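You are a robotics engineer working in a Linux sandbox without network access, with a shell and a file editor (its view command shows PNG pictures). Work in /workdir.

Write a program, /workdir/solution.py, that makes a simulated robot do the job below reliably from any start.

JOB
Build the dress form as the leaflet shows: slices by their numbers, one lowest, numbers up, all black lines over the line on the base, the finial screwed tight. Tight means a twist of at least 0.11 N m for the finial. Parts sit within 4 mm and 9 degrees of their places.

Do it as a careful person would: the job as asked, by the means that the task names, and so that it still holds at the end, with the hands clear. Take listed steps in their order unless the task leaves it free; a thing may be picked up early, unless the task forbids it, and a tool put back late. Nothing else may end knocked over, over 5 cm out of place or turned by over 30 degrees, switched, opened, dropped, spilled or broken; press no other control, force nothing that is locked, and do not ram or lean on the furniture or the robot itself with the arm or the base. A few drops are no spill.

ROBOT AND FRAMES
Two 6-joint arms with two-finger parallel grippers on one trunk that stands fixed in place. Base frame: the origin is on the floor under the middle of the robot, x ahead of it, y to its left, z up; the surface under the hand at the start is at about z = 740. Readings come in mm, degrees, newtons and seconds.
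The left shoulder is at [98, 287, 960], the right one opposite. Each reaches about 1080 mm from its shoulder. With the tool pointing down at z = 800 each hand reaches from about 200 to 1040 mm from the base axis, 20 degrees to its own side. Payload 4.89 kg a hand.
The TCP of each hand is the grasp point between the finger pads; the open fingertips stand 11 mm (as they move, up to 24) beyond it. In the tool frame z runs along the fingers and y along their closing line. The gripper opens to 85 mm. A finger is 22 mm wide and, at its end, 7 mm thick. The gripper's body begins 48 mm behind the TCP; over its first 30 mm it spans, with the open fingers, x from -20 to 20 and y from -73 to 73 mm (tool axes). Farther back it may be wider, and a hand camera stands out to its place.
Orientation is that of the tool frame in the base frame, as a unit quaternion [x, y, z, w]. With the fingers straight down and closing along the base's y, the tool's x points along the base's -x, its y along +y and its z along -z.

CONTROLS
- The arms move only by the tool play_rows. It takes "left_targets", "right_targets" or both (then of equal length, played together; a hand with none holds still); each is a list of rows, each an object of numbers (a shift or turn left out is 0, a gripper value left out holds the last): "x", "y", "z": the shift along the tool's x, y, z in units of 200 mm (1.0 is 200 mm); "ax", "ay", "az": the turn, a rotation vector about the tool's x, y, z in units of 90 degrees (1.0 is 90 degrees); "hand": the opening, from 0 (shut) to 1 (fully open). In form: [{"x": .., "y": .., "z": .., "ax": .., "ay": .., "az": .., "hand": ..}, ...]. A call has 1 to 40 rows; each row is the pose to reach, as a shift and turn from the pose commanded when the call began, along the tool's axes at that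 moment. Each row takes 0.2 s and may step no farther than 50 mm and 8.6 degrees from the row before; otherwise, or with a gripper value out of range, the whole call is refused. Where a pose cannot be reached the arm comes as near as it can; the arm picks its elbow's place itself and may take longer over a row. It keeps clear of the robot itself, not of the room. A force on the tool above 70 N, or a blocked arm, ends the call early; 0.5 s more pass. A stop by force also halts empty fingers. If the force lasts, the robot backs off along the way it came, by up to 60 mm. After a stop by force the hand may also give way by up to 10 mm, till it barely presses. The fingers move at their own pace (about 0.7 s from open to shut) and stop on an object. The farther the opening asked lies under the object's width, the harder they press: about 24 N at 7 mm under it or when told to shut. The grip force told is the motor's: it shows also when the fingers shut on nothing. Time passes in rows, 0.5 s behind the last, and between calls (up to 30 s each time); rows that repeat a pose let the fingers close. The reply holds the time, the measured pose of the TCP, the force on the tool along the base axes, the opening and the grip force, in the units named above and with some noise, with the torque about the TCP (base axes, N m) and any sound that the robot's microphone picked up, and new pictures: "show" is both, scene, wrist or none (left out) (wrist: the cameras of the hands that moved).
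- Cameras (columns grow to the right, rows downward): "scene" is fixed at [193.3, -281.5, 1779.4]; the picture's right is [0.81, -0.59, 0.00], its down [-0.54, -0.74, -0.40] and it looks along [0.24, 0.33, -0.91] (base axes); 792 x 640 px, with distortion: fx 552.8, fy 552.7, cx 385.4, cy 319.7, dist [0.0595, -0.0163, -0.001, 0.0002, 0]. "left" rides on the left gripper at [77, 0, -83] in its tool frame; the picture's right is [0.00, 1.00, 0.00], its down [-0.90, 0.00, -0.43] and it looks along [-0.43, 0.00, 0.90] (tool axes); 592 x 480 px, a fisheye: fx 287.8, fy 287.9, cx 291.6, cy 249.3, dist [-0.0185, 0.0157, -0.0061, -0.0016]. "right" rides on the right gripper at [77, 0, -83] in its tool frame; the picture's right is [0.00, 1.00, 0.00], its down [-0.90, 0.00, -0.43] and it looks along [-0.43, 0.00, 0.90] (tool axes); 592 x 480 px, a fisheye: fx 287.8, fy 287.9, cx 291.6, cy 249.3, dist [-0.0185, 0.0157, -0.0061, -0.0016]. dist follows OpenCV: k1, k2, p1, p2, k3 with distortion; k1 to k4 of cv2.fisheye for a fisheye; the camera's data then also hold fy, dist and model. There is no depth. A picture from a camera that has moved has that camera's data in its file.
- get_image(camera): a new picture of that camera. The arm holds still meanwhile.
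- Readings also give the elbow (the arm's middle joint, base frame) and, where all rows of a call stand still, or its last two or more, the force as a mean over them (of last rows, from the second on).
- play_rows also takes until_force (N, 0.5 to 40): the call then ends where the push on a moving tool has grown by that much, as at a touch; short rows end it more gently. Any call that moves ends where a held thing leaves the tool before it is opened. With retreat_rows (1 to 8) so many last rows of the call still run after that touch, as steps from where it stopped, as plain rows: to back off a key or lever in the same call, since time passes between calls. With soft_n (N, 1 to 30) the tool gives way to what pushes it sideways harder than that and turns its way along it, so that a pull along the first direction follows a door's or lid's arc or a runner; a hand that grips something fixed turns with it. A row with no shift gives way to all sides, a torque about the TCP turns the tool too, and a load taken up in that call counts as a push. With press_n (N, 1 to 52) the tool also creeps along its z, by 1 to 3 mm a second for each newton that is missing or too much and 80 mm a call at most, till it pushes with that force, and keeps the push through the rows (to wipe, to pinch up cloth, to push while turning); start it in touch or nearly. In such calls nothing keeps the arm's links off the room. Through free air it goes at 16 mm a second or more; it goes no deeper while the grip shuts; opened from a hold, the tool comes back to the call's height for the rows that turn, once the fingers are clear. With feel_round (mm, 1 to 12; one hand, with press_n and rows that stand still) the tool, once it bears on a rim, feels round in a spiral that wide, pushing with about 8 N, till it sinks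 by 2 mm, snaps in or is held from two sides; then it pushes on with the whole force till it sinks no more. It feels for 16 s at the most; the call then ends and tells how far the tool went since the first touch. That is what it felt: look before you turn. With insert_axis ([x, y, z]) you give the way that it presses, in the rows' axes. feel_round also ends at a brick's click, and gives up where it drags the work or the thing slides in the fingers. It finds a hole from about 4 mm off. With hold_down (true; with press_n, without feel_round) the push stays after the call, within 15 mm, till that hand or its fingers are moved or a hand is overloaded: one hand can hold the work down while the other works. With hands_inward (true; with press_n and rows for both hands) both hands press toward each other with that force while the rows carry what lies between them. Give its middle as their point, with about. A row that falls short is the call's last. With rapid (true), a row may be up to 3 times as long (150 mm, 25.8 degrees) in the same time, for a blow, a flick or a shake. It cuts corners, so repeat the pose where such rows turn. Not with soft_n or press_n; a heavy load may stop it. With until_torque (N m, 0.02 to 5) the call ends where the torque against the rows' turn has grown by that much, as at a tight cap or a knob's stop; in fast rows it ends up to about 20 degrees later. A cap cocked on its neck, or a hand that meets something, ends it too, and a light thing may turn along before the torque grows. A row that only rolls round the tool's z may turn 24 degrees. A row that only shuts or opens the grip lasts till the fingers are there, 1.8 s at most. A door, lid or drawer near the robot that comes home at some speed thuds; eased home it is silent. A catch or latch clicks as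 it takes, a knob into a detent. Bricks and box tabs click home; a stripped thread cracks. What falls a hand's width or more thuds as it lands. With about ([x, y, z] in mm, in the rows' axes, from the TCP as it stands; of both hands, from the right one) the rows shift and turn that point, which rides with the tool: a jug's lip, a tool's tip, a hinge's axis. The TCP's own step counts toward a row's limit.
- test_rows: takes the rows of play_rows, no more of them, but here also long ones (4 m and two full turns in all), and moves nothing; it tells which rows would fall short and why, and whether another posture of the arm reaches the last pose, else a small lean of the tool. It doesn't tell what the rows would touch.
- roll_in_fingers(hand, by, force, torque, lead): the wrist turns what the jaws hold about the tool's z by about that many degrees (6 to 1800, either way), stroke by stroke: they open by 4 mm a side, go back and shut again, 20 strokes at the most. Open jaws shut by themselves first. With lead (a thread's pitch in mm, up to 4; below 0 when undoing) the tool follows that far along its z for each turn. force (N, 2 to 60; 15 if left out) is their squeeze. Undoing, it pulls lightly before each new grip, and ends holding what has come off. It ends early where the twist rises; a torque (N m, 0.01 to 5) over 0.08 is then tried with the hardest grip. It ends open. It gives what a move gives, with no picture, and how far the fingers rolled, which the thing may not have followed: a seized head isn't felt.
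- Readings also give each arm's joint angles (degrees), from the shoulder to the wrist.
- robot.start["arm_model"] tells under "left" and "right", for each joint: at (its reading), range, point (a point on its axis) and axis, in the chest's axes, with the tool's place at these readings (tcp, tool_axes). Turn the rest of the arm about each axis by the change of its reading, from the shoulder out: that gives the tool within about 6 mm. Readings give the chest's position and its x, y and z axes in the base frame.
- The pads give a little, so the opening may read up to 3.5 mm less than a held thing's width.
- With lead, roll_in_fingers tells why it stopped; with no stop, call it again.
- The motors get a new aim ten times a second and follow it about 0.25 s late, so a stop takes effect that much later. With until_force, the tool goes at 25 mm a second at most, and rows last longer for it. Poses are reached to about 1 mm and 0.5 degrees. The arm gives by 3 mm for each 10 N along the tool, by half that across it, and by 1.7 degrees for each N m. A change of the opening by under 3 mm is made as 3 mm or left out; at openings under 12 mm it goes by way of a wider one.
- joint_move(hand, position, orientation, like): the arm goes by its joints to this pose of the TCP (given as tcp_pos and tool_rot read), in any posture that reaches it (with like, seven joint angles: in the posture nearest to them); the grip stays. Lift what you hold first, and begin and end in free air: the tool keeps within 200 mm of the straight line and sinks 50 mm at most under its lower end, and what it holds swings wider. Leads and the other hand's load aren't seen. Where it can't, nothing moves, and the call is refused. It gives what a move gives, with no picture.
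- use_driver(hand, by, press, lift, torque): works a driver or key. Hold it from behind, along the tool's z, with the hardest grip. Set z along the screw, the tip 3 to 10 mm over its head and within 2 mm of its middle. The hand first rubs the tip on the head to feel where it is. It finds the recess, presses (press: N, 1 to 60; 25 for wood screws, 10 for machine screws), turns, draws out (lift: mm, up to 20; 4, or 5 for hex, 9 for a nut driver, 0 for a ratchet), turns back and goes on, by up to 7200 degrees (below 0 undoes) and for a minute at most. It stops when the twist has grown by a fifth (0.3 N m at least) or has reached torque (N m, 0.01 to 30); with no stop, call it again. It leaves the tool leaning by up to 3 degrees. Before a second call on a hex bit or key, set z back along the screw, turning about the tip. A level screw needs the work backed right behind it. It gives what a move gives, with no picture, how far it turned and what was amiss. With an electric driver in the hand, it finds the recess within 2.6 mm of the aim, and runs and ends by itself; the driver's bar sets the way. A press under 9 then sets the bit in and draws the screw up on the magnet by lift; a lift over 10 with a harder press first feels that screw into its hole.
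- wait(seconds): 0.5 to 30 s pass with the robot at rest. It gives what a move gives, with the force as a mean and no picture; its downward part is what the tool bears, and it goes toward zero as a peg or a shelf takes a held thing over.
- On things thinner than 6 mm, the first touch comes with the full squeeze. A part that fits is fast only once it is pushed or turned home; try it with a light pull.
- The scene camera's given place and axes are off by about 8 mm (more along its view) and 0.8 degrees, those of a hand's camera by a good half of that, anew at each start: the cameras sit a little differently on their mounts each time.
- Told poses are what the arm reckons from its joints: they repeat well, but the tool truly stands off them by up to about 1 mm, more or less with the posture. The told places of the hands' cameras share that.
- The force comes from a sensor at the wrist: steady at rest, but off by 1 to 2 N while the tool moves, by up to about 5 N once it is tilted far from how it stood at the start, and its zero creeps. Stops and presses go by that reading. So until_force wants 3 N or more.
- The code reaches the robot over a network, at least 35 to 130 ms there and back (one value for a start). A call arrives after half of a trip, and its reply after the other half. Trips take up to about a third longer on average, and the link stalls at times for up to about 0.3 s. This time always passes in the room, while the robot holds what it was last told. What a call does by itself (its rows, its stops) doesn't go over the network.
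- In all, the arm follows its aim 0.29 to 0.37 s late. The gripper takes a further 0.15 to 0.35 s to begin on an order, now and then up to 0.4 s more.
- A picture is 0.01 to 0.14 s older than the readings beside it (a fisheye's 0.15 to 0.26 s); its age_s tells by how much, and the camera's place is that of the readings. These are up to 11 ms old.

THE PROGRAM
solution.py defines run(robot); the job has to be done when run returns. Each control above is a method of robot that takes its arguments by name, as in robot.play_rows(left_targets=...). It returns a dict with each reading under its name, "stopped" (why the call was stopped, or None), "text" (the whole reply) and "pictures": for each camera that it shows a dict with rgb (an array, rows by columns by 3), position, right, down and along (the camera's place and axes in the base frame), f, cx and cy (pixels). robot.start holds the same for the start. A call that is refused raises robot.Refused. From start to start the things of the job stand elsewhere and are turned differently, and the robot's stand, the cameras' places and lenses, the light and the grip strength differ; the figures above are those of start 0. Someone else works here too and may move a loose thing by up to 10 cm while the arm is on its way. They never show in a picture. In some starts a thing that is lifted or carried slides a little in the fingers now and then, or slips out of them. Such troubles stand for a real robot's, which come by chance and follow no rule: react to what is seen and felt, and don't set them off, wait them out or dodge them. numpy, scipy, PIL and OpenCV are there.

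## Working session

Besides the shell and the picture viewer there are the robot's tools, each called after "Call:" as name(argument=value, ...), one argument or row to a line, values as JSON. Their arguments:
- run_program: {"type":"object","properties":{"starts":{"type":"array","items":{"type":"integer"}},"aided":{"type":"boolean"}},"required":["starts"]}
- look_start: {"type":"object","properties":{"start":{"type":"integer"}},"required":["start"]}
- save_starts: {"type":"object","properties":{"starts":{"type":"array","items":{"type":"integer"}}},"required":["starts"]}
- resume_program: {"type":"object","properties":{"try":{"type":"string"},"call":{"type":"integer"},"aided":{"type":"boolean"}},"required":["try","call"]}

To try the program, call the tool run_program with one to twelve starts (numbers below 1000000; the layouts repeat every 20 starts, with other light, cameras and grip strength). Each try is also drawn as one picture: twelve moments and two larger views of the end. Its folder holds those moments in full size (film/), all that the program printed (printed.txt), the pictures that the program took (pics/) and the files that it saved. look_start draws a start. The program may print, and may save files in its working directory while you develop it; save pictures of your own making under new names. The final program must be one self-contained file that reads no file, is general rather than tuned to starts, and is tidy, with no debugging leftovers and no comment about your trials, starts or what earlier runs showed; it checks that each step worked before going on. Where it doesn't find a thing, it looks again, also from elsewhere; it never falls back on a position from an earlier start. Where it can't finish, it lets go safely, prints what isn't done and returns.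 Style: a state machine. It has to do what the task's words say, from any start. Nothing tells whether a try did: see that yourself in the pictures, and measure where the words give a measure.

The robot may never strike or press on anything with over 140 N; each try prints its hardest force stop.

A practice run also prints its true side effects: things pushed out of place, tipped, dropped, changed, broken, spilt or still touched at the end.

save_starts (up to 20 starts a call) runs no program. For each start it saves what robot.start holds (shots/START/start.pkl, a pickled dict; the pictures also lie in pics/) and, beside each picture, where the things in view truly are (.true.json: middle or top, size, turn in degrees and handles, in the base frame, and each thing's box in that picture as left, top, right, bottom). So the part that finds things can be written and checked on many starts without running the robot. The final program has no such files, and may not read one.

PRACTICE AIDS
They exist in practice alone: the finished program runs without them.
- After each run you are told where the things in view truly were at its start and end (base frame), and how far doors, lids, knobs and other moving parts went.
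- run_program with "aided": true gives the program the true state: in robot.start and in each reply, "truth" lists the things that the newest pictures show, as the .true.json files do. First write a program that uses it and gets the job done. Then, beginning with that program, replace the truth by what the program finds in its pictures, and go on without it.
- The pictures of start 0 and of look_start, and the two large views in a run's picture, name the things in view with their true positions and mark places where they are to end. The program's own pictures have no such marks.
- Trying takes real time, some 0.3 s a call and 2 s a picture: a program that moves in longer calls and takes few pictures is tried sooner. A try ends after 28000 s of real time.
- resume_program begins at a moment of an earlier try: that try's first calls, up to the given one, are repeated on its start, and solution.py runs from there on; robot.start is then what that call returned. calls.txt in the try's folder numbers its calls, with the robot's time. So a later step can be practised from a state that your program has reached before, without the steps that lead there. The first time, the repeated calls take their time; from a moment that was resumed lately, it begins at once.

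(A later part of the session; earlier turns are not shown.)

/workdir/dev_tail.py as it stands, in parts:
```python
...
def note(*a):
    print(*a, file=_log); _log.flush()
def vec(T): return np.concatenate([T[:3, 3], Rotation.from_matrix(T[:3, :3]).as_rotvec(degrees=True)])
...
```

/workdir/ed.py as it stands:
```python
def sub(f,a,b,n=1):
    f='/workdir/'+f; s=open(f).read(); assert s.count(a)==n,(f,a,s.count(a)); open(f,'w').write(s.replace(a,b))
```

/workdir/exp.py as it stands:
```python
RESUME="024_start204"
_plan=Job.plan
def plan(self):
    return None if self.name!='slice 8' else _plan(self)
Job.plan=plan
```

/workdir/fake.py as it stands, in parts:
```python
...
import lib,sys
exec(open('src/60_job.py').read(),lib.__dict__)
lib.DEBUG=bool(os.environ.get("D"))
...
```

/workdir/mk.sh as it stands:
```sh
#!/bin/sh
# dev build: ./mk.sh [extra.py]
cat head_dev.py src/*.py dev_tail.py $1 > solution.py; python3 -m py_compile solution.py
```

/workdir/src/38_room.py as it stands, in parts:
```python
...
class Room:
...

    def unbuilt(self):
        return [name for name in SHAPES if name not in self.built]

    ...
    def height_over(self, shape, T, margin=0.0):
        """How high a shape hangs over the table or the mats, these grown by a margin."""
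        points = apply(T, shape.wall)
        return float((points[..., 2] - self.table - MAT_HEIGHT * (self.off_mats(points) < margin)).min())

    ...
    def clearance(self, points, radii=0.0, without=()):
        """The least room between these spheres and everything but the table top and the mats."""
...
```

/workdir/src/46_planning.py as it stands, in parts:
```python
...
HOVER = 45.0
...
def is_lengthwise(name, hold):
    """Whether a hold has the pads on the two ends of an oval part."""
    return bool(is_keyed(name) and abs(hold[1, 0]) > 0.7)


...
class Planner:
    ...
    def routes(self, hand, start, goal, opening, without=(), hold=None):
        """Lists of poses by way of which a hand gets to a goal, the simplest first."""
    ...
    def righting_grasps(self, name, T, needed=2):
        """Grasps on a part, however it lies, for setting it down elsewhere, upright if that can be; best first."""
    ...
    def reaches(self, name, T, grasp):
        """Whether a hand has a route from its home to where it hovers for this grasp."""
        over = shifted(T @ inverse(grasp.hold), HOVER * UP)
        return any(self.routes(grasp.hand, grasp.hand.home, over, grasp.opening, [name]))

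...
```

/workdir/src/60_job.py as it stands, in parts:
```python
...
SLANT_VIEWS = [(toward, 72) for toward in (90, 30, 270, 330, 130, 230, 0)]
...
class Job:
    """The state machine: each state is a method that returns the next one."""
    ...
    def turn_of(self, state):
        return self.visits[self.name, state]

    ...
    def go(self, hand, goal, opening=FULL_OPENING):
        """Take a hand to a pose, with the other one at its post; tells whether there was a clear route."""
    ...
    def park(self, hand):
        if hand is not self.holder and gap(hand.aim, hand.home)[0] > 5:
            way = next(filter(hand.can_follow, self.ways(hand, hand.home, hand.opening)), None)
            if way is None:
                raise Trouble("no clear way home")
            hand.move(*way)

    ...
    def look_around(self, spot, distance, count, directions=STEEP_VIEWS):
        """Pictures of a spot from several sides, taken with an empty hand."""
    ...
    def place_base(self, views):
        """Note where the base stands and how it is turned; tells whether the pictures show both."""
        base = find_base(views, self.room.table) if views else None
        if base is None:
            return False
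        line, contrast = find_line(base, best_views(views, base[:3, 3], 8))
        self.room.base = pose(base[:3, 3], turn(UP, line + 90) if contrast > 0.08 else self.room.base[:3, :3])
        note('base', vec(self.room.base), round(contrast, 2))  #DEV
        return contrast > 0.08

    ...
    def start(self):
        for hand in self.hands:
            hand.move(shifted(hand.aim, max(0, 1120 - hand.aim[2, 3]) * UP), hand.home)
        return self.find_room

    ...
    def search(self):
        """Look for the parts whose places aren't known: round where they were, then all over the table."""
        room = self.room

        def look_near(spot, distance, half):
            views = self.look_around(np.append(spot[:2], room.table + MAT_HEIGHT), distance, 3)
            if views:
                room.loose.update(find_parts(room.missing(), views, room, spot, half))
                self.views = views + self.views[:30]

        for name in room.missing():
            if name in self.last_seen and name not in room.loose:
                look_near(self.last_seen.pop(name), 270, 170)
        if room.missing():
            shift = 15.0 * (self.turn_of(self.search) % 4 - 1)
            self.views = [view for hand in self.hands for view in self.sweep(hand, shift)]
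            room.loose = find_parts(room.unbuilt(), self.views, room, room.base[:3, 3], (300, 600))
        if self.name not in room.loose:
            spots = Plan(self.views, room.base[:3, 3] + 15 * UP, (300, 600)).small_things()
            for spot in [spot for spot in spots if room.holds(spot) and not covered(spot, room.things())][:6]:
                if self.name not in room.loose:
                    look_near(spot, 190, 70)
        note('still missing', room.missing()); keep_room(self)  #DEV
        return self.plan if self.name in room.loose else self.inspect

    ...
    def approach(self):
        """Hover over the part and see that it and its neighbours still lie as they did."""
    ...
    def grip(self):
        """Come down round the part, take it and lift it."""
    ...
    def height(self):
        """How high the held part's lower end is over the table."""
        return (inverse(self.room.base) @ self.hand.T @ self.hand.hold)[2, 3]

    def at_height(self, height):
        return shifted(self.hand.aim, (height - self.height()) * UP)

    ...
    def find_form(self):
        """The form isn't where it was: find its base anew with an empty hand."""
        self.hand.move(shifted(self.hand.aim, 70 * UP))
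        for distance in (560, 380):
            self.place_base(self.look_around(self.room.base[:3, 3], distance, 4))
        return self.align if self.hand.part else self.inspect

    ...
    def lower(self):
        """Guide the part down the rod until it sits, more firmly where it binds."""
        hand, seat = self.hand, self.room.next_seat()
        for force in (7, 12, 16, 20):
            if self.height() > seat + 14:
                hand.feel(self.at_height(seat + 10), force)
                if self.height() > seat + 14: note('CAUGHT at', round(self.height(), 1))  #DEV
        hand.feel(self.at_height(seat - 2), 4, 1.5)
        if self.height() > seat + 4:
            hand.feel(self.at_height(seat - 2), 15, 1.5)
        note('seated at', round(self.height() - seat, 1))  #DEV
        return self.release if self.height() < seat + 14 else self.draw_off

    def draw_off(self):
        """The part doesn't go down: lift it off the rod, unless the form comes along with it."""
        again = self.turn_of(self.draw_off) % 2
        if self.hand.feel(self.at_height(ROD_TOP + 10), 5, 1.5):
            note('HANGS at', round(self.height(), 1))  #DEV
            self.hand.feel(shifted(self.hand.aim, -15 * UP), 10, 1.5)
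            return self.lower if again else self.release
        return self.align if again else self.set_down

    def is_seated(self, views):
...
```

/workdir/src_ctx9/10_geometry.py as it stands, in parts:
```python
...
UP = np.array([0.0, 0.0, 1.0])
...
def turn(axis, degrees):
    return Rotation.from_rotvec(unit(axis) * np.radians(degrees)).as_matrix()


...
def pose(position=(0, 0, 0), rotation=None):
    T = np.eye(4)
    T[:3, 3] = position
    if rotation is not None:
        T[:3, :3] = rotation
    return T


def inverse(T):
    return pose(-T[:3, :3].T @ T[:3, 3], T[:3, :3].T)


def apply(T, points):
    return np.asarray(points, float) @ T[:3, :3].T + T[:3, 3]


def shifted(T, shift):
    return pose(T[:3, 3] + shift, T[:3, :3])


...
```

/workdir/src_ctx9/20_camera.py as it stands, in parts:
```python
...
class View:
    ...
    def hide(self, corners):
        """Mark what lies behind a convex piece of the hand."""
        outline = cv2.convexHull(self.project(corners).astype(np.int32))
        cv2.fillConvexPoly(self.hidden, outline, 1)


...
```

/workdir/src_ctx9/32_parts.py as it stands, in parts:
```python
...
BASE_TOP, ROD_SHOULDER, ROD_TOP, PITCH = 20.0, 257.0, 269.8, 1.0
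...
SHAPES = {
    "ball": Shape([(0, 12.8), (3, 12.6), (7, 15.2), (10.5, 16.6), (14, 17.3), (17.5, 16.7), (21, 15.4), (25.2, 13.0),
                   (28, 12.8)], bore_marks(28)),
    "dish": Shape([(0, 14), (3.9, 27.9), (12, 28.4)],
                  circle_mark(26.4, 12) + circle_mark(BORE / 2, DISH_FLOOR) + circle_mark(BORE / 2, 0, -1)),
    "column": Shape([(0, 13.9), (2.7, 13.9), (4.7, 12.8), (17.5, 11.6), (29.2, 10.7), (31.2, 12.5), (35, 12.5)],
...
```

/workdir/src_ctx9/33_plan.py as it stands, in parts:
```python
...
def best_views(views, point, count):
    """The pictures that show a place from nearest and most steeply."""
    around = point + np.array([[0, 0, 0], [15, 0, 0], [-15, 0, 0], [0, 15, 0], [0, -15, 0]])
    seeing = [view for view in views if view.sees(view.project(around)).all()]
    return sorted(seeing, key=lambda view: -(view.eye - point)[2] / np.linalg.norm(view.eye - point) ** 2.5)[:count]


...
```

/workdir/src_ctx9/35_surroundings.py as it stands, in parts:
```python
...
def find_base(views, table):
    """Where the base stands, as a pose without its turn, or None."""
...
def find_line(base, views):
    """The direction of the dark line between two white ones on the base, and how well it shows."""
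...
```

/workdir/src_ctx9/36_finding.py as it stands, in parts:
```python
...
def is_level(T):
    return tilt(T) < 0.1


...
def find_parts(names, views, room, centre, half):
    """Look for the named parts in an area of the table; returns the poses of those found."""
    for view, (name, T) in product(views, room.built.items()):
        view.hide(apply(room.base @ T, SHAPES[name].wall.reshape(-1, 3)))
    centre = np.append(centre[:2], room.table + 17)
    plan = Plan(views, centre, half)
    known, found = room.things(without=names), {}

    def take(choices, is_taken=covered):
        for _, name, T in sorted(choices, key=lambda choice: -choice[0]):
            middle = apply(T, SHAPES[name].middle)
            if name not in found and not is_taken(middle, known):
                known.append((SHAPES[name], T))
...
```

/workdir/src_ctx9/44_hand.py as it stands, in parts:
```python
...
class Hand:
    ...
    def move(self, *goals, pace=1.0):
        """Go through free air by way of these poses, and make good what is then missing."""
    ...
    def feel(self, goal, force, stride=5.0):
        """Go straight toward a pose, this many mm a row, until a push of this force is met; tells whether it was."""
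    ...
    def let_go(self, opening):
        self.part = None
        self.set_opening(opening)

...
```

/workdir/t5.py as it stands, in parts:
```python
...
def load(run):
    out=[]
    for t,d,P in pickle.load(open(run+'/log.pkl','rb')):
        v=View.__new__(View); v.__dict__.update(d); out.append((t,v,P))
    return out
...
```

```bash
cd /workdir && cp tmp/final_v2.py solution.py; for r in $(ls -d runs/*_start204 | tail -2); do echo $r; cut -c1-260 $r/log.txt; done
```

```text
runs/029_start204
resume /workdir/runs/024_start204/state_801.9.pkl 801.9
== slice 8 draw_off 801.9 cpu 1
r 23 {'until_force': 5} [ 450.5 -151.6 1010.9] err [ 1.   -0.2   0.    0.08 -0.17  0.05] F [ 0.4  0.3 -4.4] w 47.6 19.1 t 803.5 stopped in row 5 (right hand): the force on the tool changed by as much as was asked; the  
HANGS at 248.1
r 10 {'until_force': 10} [ 450.5 -151.6 1008.7] err [ 0.1   0.1   0.   -0.13 -0.24 -0.05] F [ 1.9  0.5 -1.4] w 47.6 19.8 t 805.2 stopped in row 6 (right hand): the force on the tool changed by as much as was asked; the  
== slice 8 lower 805.2 cpu 1
r 12 {'until_force': 7} [ 450.5 -151.6 1008.6] err [ 0.2   0.2   0.   -0.08 -0.25  0.1 ] F [ 1.7  0.1 -2. ] w 47.6 20.0 t 806.3 stopped in row 2 (right hand): the force on the tool changed by as much as was asked; the  
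CAUGHT at 245.8
r 12 {'until_force': 12} [ 450.5 -151.6 1008.5] err [ 0.7   0.2   0.   -0.02 -0.15 -0.01] F [ 0.   0.8 -3.8] w 47.6 19.7 t 807.5 stopped in row 3 (right hand): the force on the tool changed by as much as was asked; the  
CAUGHT at 245.7
r 12 {'until_force': 16} [ 450.5 -151.6 1007.3] err [ 0.8   0.7   0.   -0.01 -0.1   0.01] F [ 1.3  0.4 -2.2] w 47.6 19.6 t 808.7 stopped in row 3 (right hand): the force on the tool changed by as much as was asked; the  
CAUGHT at 244.5
r 12 {'until_force': 20} [ 450.5 -151.6 1006.4] err [ 0.6   0.6   0.   -0.03 -0.25 -0.  ] F [ 0.5  1.  -1.7] w 47.6 20.1 t 810.1 stopped in row 4 (right hand): the force on the tool changed by as much as was asked; the  
CAUGHT at 243.6
r 39 {'until_force': 4} [ 450.5 -151.6  940.7] err [ 0.6   1.    0.   -0.05 -0.41 -0.01] F [ 1.3  0.8 -1.8] w 47.6 20.0 t 818.9 stopped in row 39 (right hand): the force on the tool changed by as much as was asked; the 
seated at -0.5
== slice 8 release 818.9 cpu 1
r 1  [ 450.5 -151.6  940.7] err [ 0.2  -0.4   0.2  -0.05 -0.41 -0.01] F [ 1.01 -0.19 -1.96] w 62.4 0.0 t 820.2  
r 5  [ 395.   -138.67  981.36] err [ 0.8  -0.23 -0.36 -0.05 -0.41 -0.01] F [ 1.4 -1.1 -2.2] w 62.4 0.0 t 821.9  
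built [-2.21  1.65  0.   -0.01 -0.    0.86] 0.44 [0.18]
   snap 1
== slice 9 plan 821.9 cpu 1
runs/030_start204
resume /workdir/runs/024_start204/state_765.0.pkl 765.0
== slice 8 thread 765.0 cpu 1
r 8 {'until_force': 3} [ 454.  -147.5 1030.4] err [-0.1 -0.3  0.   0.   0.   0. ] F [ 0.9 -0.9 -1.9] w 44.0 6.2 t 767.2 stopped in row 8 (right hand): the force on the tool changed by as much as was asked; the  
BLOCKED at 267.7 0
r 3 {'until_force': 3} [ 454.  -147.5 1030.4] err [-0.7   0.    0.   -0.05  0.01 -0.15] F [ 0.4 -1.3 -1.6] w 44.0 6.2 t 768.3 stopped in row 3 (right hand): the force on the tool changed by as much as was asked; the  
BLOCKED at 267.7 1
r 1 {'press_n': 5, 'feel_round': 3} [ 452.7 -148.8 1018.1] err [ 0.    0.    0.   -0.01 -0.16 -0.77] F [ 0.07 -1.86  2.2 ] w 47.6 20.3 t 787.8  the right tool went since the first touch: [-0.5, -1.3, -0.8]
felt to [ -0.17  -1.5  255.39  -0.02  -0.2   -0.77]
r 9 {'until_force': 6} [ 452.7 -148.8 1017.8] err [-0.1   0.3   0.   -0.22 -0.13 -0.37] F [ 1.5  0.1 -1.3] w 47.6 19.8 t 789.2 stopped in row 4 (right hand): the force on the tool changed by as much as was asked; the  
BLOCKED at 255.1 0
r 9 {'until_force': 6} [ 452.7 -148.8 1017.9] err [-0.4  -0.4   0.   -0.02  0.26  0.1 ] F [ 1.   0.5 -1.9] w 47.6 19.9 t 790.4 stopped in row 3 (right hand): the force on the tool changed by as much as was asked; the  
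BLOCKED at 255.1 1
r 1 {'press_n': 5, 'feel_round': 3} [ 450.4 -151.3 1012.4] err [0.   0.   0.   0.08 0.2  3.15] F [0.42 0.3  2.44] w 47.6 19.5 t 801.4 stopped in row 1 (right hand): it sank and bears again, or is held from two sides; the com the right tool went since the first
felt to [ -2.1   -3.84 249.62  -0.03   0.16   3.15]
r 6 {'until_force': 6} [ 450.4 -151.3 1012.3] err [-0.1   0.4   0.   -0.02  0.22  3.1 ] F [ 1.6 -0.4 -2.3] w 47.6 19.9 t 802.7 stopped in row 3 (right hand): the force on the tool changed by as much as was asked; the  
BLOCKED at 249.5 2
== slice 8 lower 802.7 cpu 1
r 13 {'until_force': 7} [ 450.4 -151.3 1012.3] err [-0.1   0.2   0.   -0.02  0.22  3.1 ] F [ 1.4 -0.1 -2. ] w 47.6 19.4 t 803.8 stopped in row 2 (right hand): the force on the tool changed by as much as was asked; the  
CAUGHT at 249.5
r 13 {'until_force': 12} [ 450.4 -151.3 1010.6] err [ 0.9  -0.4   0.    0.16  0.45  3.05] F [ 1.2  0.7 -5.4] w 47.6 19.0 t 805.0 stopped in row 3 (right hand): the force on the tool changed by as much as was asked; the  
CAUGHT at 247.8
r 12 {'until_force': 16} [ 450.4 -151.3 1007. ] err [0.5  0.6  0.   0.21 0.03 3.1 ] F [ 0.6  0.7 -1.8] w 47.6 20.0 t 806.4 stopped in row 4 (right hand): the force on the tool changed by as much as was asked; the  
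CAUGHT at 244.3
r 12 {'until_force': 20} [ 450.4 -151.3 1005.3] err [ 0.4  -0.1   0.   -0.08 -0.19  3.1 ] F [ 0.2  0.9 -2.3] w 47.6 19.6 t 807.9 stopped in row 4 (right hand): the force on the tool changed by as much as was asked; the  
CAUGHT at 242.6
r 39 {'until_force': 4} [ 450.4 -151.3  988.4] err [0.4  0.4  0.   0.35 0.27 3.15] F [ 0.1  0.3 -3. ] w 47.6 19.6 t 811.0 stopped in row 12 (right hand): the force on the tool changed by as much as was asked; the 
r 33 {'until_force': 15} [ 450.4  -151.3   939.23] err [ 0.1   0.3   1.27  0.35 -0.09  3.06] F [2.7 1.2 0.6] w 47.6 19.3 t 818.3  
seated at -0.7
== slice 8 release 818.3 cpu 1
r 1  [ 450.4  -151.3   939.23] err [ 0.2  -0.8   0.07  0.08  0.2   3.15] F [ 1.62 -0.03 -1.53] w 62.4 0.0 t 819.6  
r 5  [ 395.01 -136.35  979.33] err [-0.51 -3.55  0.37  0.08  0.2   3.15] F [ 1.4 -1.3 -2.6] w 62.4 0.0 t 821.3  
r 3  [ 395.01 -136.35  979.33] err [0.19 0.25 0.67 0.13 0.24 0.05] F [ 1.2 -1.4 -2.4] w 62.4 0.0 t 822.6  
built [-3.09  1.03 -0.   -0.01 -0.01  1.39] 0.44 [0.17]
   snap 1
== slice 9 plan 822.6 cpu 1
```

```bash
cd /workdir && python3 - <<'EOF'
from ed import sub
sub('src/60_job.py','for force in (7, 12, 16, 20):','for force in (7, 14, 20, 20, 20, 25, 25, 25):')
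EOF
tail -2 runs/024_start204/calls.txt; ./mk.sh exp.py
```

```text
805 1488.6 s test_rows
806 1493.3 s play_rows
```

Call:
resume_program(
  try="024_start204",
  call=806,
  aided=true,
)

```text
start 204: the program ran to its end; ended at 3262 s after 782 calls; force stops 2, the hardest at 87 N; side effects: none; picture: runs/031_start204/film.png
truly, at the start (base frame, mm): dress form base middle [464.0, -147.0, 875.0], turned -15.0 degrees; stem ball middle [443.0, -568.0, 762.0], turned 35.0 degrees; pin dish middle [503.0, 117.0, 754.0], turned -138.0 degrees; stem column middle [524.0, 11.0, 765.0], turned -15.0 degrees; hip plate middle [482.0, -316.0, 752.0], turned 4.0 degrees; body slice middle [356.0, -566.0, 754.0], turned -142.0 degrees; body slice middle [279.0, 115.0, 754.0], turned -86.0 degrees; body slice middle [246.0, -300.0, 754.0], turned 110.0 degrees; body slice middle [357.0, 215.0, 754.0], turned -98.0 degrees; body slice middle [435.0, 15.0, 754.0], turned -94.0 degrees; body slice middle [256.0, -514.0, 754.0], turned -167.0 degrees; body slice middle [277.0, 243.0, 754.0], turned -171.0 degrees; body slice middle [397.0, -454.0, 754.0], turned 158.0 degrees; body slice middle [387.0, 111.0, 754.0], turned -72.0 degrees; body slice middle [269.0, -421.0, 754.0], turned 95.0 degrees; body slice middle [487.0, 265.0, 753.0], turned -39.0 degrees
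truly, at the end (base frame, mm): dress form base middle [426.0, -117.0, 875.0], turned 29.0 degrees; pin dish middle [426.0, -117.0, 794.0], turned -117.0 degrees; hip plate middle [426.0, -117.0, 830.0], turned 29.0 degrees; body slice middle [425.0, -115.0, 841.0], turned 29.0 degrees; body slice middle [425.0, -115.0, 853.0], turned 29.0 degrees; body slice middle [425.0, -115.0, 865.0], turned 29.0 degrees; body slice middle [425.0, -116.0, 877.0], turned 29.0 degrees; body slice middle [426.0, -117.0, 889.0], turned 29.0 degrees; body slice middle [426.0, -118.0, 901.0], turned 29.0 degrees; body slice middle [426.0, -118.0, 913.0], turned 29.0 degrees; body slice middle [285.0, -119.0, 746.0], turned -59.0 degrees; body slice middle [387.0, 111.0, 754.0], turned -72.0 degrees; body slice middle [269.0, -421.0, 754.0], turned 95.0 degrees; body slice middle [487.0, 266.0, 753.0], turned -39.0 degrees; body slice middle [277.0, 16.0, 754.0], turned -89.0 degrees; neck middle [525.0, -40.0, 752.0], turned 136.0 degrees
Lost from the fingers: slice 8.
Not done: slice 8, slice 9, slice 10, slice 11, slice 12, neck, cap, finial
```

```bash
cd /workdir && cp tmp/final_v2.py solution.py; for r in $(ls -d runs/*_start204 | tail -1); do echo $r; grep -v "^[lr] [0-9]*  \[\|snap\|  nb" $r/log.txt | cut -c1-200 | head -90; done
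```

```text
runs/031_start204
resume /workdir/runs/024_start204/state_1493.pkl 1453.2
== slice 8 plan 1453.2 cpu 1
== slice 8 search 1453.2 cpu 1
try finial [ 523.37 -385.4   757.  ] 0.6 0
try cap [206.37 241.51 757.  ] 0.12 0
try cap [ 528.   -453.38  757.  ] 0.61 0
try neck [524.38 -42.66 757.  ] 0.57 25
try neck [ 427.38 -127.66  757.  ] 0.31 13
try neck [ 436.38 -172.66  757.  ] 0.24 92
try neck [ 407.38 -170.66  757.  ] 0.14 87
try neck [ 462.38 -157.66  757.  ] 0.25 0
still missing []
== slice 8 plan 1511.2 cpu 19
grasp right [316.67 -25.06 748.     0.     0.    -4.47] tool az -4 lean 55 direct 70 
== slice 8 approach 1511.2 cpu 19
seen [-0.39 -0.47  0.    0.    0.   -0.04] 0.57 True
reads 0.97 0.88
== slice 8 grip 1534.4 cpu 20
r 9 {'until_force': 4} [306.6 -28.2 774.1] err [0. 0. 0. 0. 0. 0.] F [ 0.5 -2.  -1.7] w 70.4 0.0 t 1537.1 out of reach right hand out of reach, approached as far as the arm can: row 9 (row 9: the arm 
TROUBLE out of reach 
== slice 8 recover 1537.1 cpu 20
== slice 8 plan 1540.5 cpu 20
== slice 8 search 1540.5 cpu 20
still missing []
== slice 8 plan 1558.7 cpu 25
grasp right [316.26 -25.69 748.     0.     0.    -4.67] tool az -5 lean 15 restage 0 70 
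== slice 8 approach 1558.7 cpu 28
seen [-0.07  0.16 -0.    0.    0.    0.04] 0.6 True
reads 0.97 0.88
== slice 8 grip 1577.7 cpu 28
r 9 {'until_force': 4} [312.92 -28.67 772.99] err [-0.22 -0.23 -0.29 -0.19  0.06 -0.02] F [ 0.5 -1.5 -1.1] w 70.4 0.1 t 1580.4  
== slice 8 set_down 1591.3 cpu 28
hold [-0.16  0.2  -0.02 -0.    0.    0.05] 0.52 0.52
r 16 {'until_force': 3} [260.79 -88.84 765.3 ] err [0.21 0.24 0.   0.07 0.03 0.11] F [ 1.3 -0.7 -1.6] w 44.0 5.8 t 1600.3 stopped in row 12 (right hand): the force on the tool changed by as much as wa
== slice 8 plan 1603.1 cpu 29
grasp right [265.35 -89.68 740.     0.     0.   -59.69] tool az 120 lean 55 direct 70 
== slice 8 approach 1603.1 cpu 30
seen [ 0.63  1.21  0.   -0.   -0.   -0.07] 0.51 True
reads 0.97 0.88
== slice 8 grip 1611.0 cpu 30
r 10 {'until_force': 4} [268.48 -99.41 762.76] err [-0.18 -0.29  0.14 -0.14 -0.01 -0.27] F [-0.6 -0.4  0. ] w 70.0 0.0 t 1613.8  
== slice 8 align 1622.9 cpu 30
hold [-1.02  0.02  0.03  0.    0.    0.09] 0.53 0.53
rod (array([0.5 , 0.73]), 0.08) (array([-2.76, -0.2 ]), 0.08) (array([1.98, 0.93]), 0.08)
== slice 8 find_form 1630.0 cpu 31
base scores [0.67 0.51 0.56 0.64]
base [ 426.08 -117.66  740.      0.      0.    -15.5 ] 0.01
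base scores [0.66 0.4  0.4  0.65]
base [ 425.69 -117.43  740.      0.      0.    -15.5 ] 0.02
== slice 8 align 1675.1 cpu 34
hold [ 0.08 -0.16  0.04  0.    0.    0.13] 0.56 0.56
rod (array([0.13, 0.67]), 0.28) (array([-1.9 ,  0.09]), 0.18) (array([0.45, 0.74]), 0.27)
rel [ -0.36   0.26 272.5    0.01  -0.05   0.04]
== slice 8 thread 1687.7 cpu 35
r 8 {'until_force': 3} [ 434.28 -123.82 1027.68] err [-0.18  0.12 -0.08 -0.   -0.03  0.02] F [ 0.6  1.4 -2.4] w 44.0 5.8 t 1690.0  
r 13 {'until_force': 6} [ 434.28 -123.82 1023.3 ] err [-0.18 -0.08  0.   -0.05 -0.03 -0.08] F [ 0.3  1.2 -1.7] w 47.2 14.4 t 1691.6 stopped in row 5 (right hand): the force on the tool changed by as m
BLOCKED at 260.6 0
r 11 {'until_force': 6} [ 434.28 -123.82 1023.1 ] err [ 0.12 -0.18  0.   -0.34 -0.25 -0.07] F [ 0.5  1.3 -1.4] w 47.6 16.0 t 1692.8 stopped in row 3 (right hand): the force on the tool changed by as m
BLOCKED at 260.3 1
r 1 {'press_n': 5, 'feel_round': 3} [ 435.2 -121.9 1023.5] err [ 0.    0.    0.   -0.06  0.03 -0.85] F [0.61 0.82 2.42] w 47.6 15.7 t 1710.1  the right tool went since the first touch: [0.9, 2.0, 0.4]
felt to [  0.28   2.33 260.81  -0.06  -0.01  -0.84]
r 11 {'until_force': 6} [ 435.2 -121.9 1023.2] err [ 0.   -0.7   0.   -0.19  0.09  0.39] F [ 0.6 -1.  -1.8] w 47.6 16.2 t 1711.3 stopped in row 3 (right hand): the force on the tool changed by as much
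BLOCKED at 260.5 2
== slice 8 draw_off 1711.3 cpu 35
r 13 {'until_force': 5} [ 435.2 -121.9 1042.5] err [-0.2   0.7  -0.3  -0.04  0.07  0.18] F [ 0.3  0.8 -3.5] w 47.6 15.7 t 1714.7  
== slice 8 align 1714.7 cpu 35
hold [ 0.11  0.33  0.06  0.    0.   -0.17] 0.52 0.52
rod (array([0.28, 0.07]), 0.29) (array([-1.93,  0.41]), 0.24) (array([0.63, 0.17]), 0.28)
rel [ -0.32   0.21 272.57  -0.05   0.04   0.03]
== slice 8 thread 1721.9 cpu 35
r 8 {'until_force': 3} [ 433.85 -124.09 1027.58] err [-0.05 -0.11 -0.08 -0.07  0.04  0.17] F [ 0.4  1.4 -2.8] w 47.6 16.1 t 1724.2  
r 13 {'until_force': 6} [ 433.85 -124.09 1023.  ] err [-0.15  0.29  0.   -0.02  0.03  0.02] F [ 0.5  1.2 -1.8] w 47.6 16.1 t 1725.8 stopped in row 5 (right hand): the force on the tool changed by as m
BLOCKED at 260.4 0
r 11 {'until_force': 6} [ 433.85 -124.09 1023.  ] err [-0.15  0.29  0.   -0.02  0.03  0.02] F [ 0.7  1.4 -1.6] w 47.6 15.6 t 1727.0 stopped in row 3 (right hand): the force on the tool changed by as m
BLOCKED at 260.4 1
r 1 {'press_n': 5, 'feel_round': 3} [ 435.2 -124.8 1023.2] err [ 0.    0.    0.    0.02  0.08 -0.66] F [0.47 0.89 2.46] w 47.6 16.1 t 1744.3  the right tool went since the first touch: [1.5, -0.9, 0.3
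felt to [  1.38  -0.12 260.58  -0.02   0.1   -0.65]
r 11 {'until_force': 6} [ 435.2 -124.8 1022.9] err [ 0.9   0.1   0.   -0.11  0.2  -0.19] F [ 0.3  1.3 -1.4] w 47.6 16.4 t 1745.5 stopped in row 3 (right hand): the force on the tool changed by as much
BLOCKED at 260.3 2
== slice 8 draw_off 1745.5 cpu 35
r 14 {'until_force': 5} [ 435.2  -124.8  1042.41] err [ 1.1  -0.6   0.09 -0.09 -0.47  0.27] F [ 0.3  0.4 -2.6] w 47.6 16.1 t 1749.0  
== slice 8 set_down 1749.0 cpu 35
hold [-0.34 -0.12  0.01  0.   -0.    0.52] 0.52 0.52
r 16 {'until_force': 3} [ 289.59 -108.43  762.8 ] err [ 0.41 -0.47  0.   -0.07 -0.12  0.09] F [ 2.1 -0.8 -4.6] w 47.6 16.0 t 1762.4 stopped in row 12 (right hand): the force on the tool changed by as 
== slice 8 plan 1765.5 cpu 37
grasp right [ 292.39 -119.79  740.      0.      0.    120.81] tool az -59 lean 55 direct 70 
== slice 8 approach 1765.5 cpu 38
seen [ 0.89  0.43  0.   -0.    0.   -0.23] 0.56 True
reads 0.96 0.88
== slice 8 grip 1767.5 cpu 38
```

```bash
cd /workdir && r=runs/031_start204; grep -n "TROUBLE\|force stop\|overload" $r/log.txt | cut -c1-220; echo; grep -c "find_form" runs/01[145]_*/log.txt | grep -v ":0"; grep -h "^moved" runs/01[45]_*/log.txt | sort | uniq -c; grep "^==" $r/log.txt | awk '{print $4}' | sort | uniq -c; ls $r/pics | grep png | wc -l; sed -n '414,424p' $r/calls.txt
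```

```text
42:TROUBLE out of reach 
531:TROUBLE stopped in row 4 (right hand): the held thing left the tool; the commanded pose is now the measured one 

runs/011_start1/log.txt:1
      2 moved column
      2 moved plate
      1 moved slice 2
      1 moved slice 9
     30 align
     18 approach
     29 draw_off
      1 find_form
      1 give_up
     18 grip
     21 plan
      2 recover
      3 search
     15 set_down
     29 thread
123
414 765.0 s play_rows
415 767.2 s play_rows
416 786.1 s play_rows
417 787.3 s play_rows
418 801.9 s play_rows
419 803.8 s play_rows
420 805.3 s play_rows
421 805.7 s test_rows
422 808.0 s play_rows
423 808.1 s get_image
424 809.9 s play_rows
```

View /workdir/runs/031_start204/film.png

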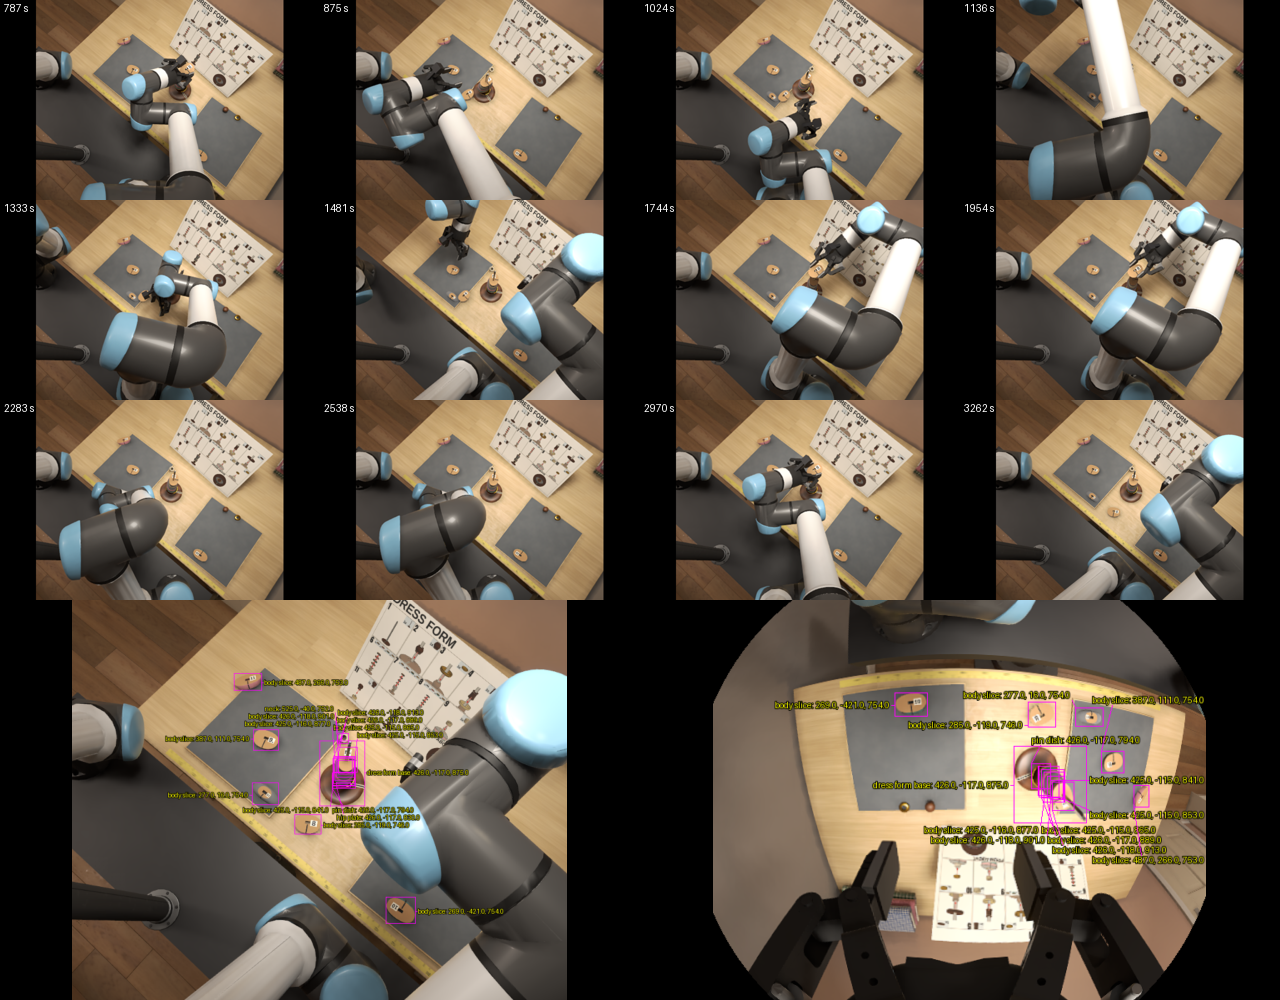

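```bash
cd /workdir && python3 - <<'EOF'
from ed import sub
sub('src/36_finding.py','''    for view, (name, T) in product(views, room.built.items()):
        view.hide(apply(room.base @ T, SHAPES[name].wall.reshape(-1, 3)))
''','''    room.hide_form(views)
''')
sub('src/38_room.py','''    def unbuilt(self):''','''    def hide_form(self, views):
        """Mark what the parts on the rod cover in these pictures."""
        for view, (name, T) in product(views, self.built.items()):
            view.hide(apply(self.base @ T, SHAPES[name].wall.reshape(-1, 3)))

    def unbuilt(self):''')
sub('src/60_job.py','''        base = find_base(views, self.room.table) if views else None
        if base is None:
            return False
        line, contrast = find_line(base, best_views(views, base[:3, 3], 8))
        self.room.base = pose(base[:3, 3], turn(UP, line + 90) if contrast > 0.08 else self.room.base[:3, :3])
        note('base', vec(self.room.base), round(contrast, 2))  #DEV
''','''        room = self.room
        base = find_base(views, room.table) if views else None
        if base is None:
            return False
        room.base, views = pose(base[:3, 3], room.base[:3, :3]), best_views(views, base[:3, 3], 8)
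        room.hide_form(views)
        line, contrast = find_line(base, views)
        if contrast > 0.08:
            room.base = pose(base[:3, 3], turn(UP, line + 90))
        note('base', vec(self.room.base), round(contrast, 2))  #DEV
''')
sub('src/60_job.py','''        """The form isn't where it was: find its base anew with an empty hand."""
        self.hand.move(shifted(self.hand.aim, 70 * UP))
        for distance in (560, 380):
            self.place_base(self.look_around(self.room.base[:3, 3], distance, 4))
''','''        """The form doesn't stand as it did: find its base anew with an empty hand, from above and from the side."""
        self.hand.move(shifted(self.hand.aim, 70 * UP))
        self.place_base(self.look_around(self.room.base[:3, 3], 560, 4))
        spot = self.room.base[:3, 3]
        self.place_base(self.look_around(spot, 380, 3) + self.look_around(spot, 300, 5, SLANT_VIEWS))
''')
sub('src/60_job.py','''        again = self.turn_of(self.draw_off) % 2
        if self.hand.feel(self.at_height(ROD_TOP + 10), 5, 1.5):
            note('HANGS at', round(self.height(), 1))  #DEV
            self.hand.feel(shifted(self.hand.aim, -15 * UP), 10, 1.5)
            return self.lower if again else self.release
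        return self.align if again else self.set_down
''','''        remedies = (self.align, self.set_down, self.find_form)
        if self.hand.feel(self.at_height(ROD_TOP + 10), 5, 1.5):
            note('HANGS at', round(self.height(), 1))  #DEV
            self.hand.feel(shifted(self.hand.aim, -15 * UP), 10, 1.5)
            remedies = (self.lower, self.lower, self.release)
        return remedies[(self.turn_of(self.draw_off) - 1) % 3]
''')
EOF
cat > exp.py <<'EOF'
_plan=Job.plan
STAGE={}
def plan(self):
    room=self.room
    if 'mode' not in STAGE:
        x=self.robot.start['left_tcp_pos']; import pickle as pk
        k=min(STARTS,key=lambda s: np.abs(np.array(pk.load(open(f'/workdir/shots/{s}/start.pkl','rb'))['left_tcp_pos'])-x).sum())
        STAGE['mode']=STARTS[k]; note('MODE',k,STAGE['mode'])
    mode=STAGE['mode']
    if mode[0]=='base':
        if self.name==mode[1] and 'done' not in STAGE:
            STAGE['done']=1; note('TRUE base',vec(room.base)); room.base=pose(room.base[:3,3]+(*mode[2],0),turn(UP,mode[3])@room.base[:3,:3])
        elif self.name!=mode[1] and 'done' in STAGE: return None
        return _plan(self)
    name=mode[1]
    if 'done' not in STAGE:
        STAGE['done']=1; Job.name=property(lambda s: name); T=room.loose[name]; pl=self.planner; shape=SHAPES[name]
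        for g in pl.righting_grasps(name,T):
            if not is_lengthwise(name,g.hold) or g.hand.side!='left' and T[1,3]>room.base[1,3]: continue
            for y,yaw in product(mode[2],(90,270)):
                L=room.leaflet@pose((0,y,7),turn(UP,yaw)); L=shifted(L,(3-room.height_over(shape,L))/room.leaflet[2,0]*room.leaflet[:3,0]); tool=L@inverse(g.hold)
                if pl.clearance(g.hand,tool,85,[name])>4 and pl.reaches(name,T,g) and any(pl.routes(g.hand,shifted(T@inverse(g.hold),HOVER*UP),shifted(tool,60*UP),85,[name],g.hold)):
                    self.grasp,self.hand=g,g.hand; self.approach(); self.grip(); h=g.hand
                    assert self.go(h,shifted(tool,60*UP)); h.feel(tool,3); h.let_go(85); h.move(shifted(h.aim,60*UP)); self.park(h); note('STAGED',vec(L))
                    return self.plan
        note('CANNOT STAGE'); return None
    if name in room.loose and is_level(room.loose[name]) and self.turn_of(self.set_down): return None
    if self.turn_of(self.search)>4: return None
    return _plan(self)
Job.plan=plan
STARTS={0:('lean','slice 5',(120,-120,160,-160)),1:('lean','slice 7',(-130,130,-170,170)),2:('lean','slice 9',(60,-60,120,-120,170,-170)),3:('lean','plate',(140,-140,170,-170)),5:('lean','slice 4',(-90,90,140,-140)),6:('lean','slice 8',(170,-170,130,-130)),
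        7:('base','slice 3',(35,-30),25),8:('base','slice 2',(0,0),-14),9:('base','slice 4',(-20,50),-30)}
EOF
./mk.sh exp.py
```

```text
(no output)
```

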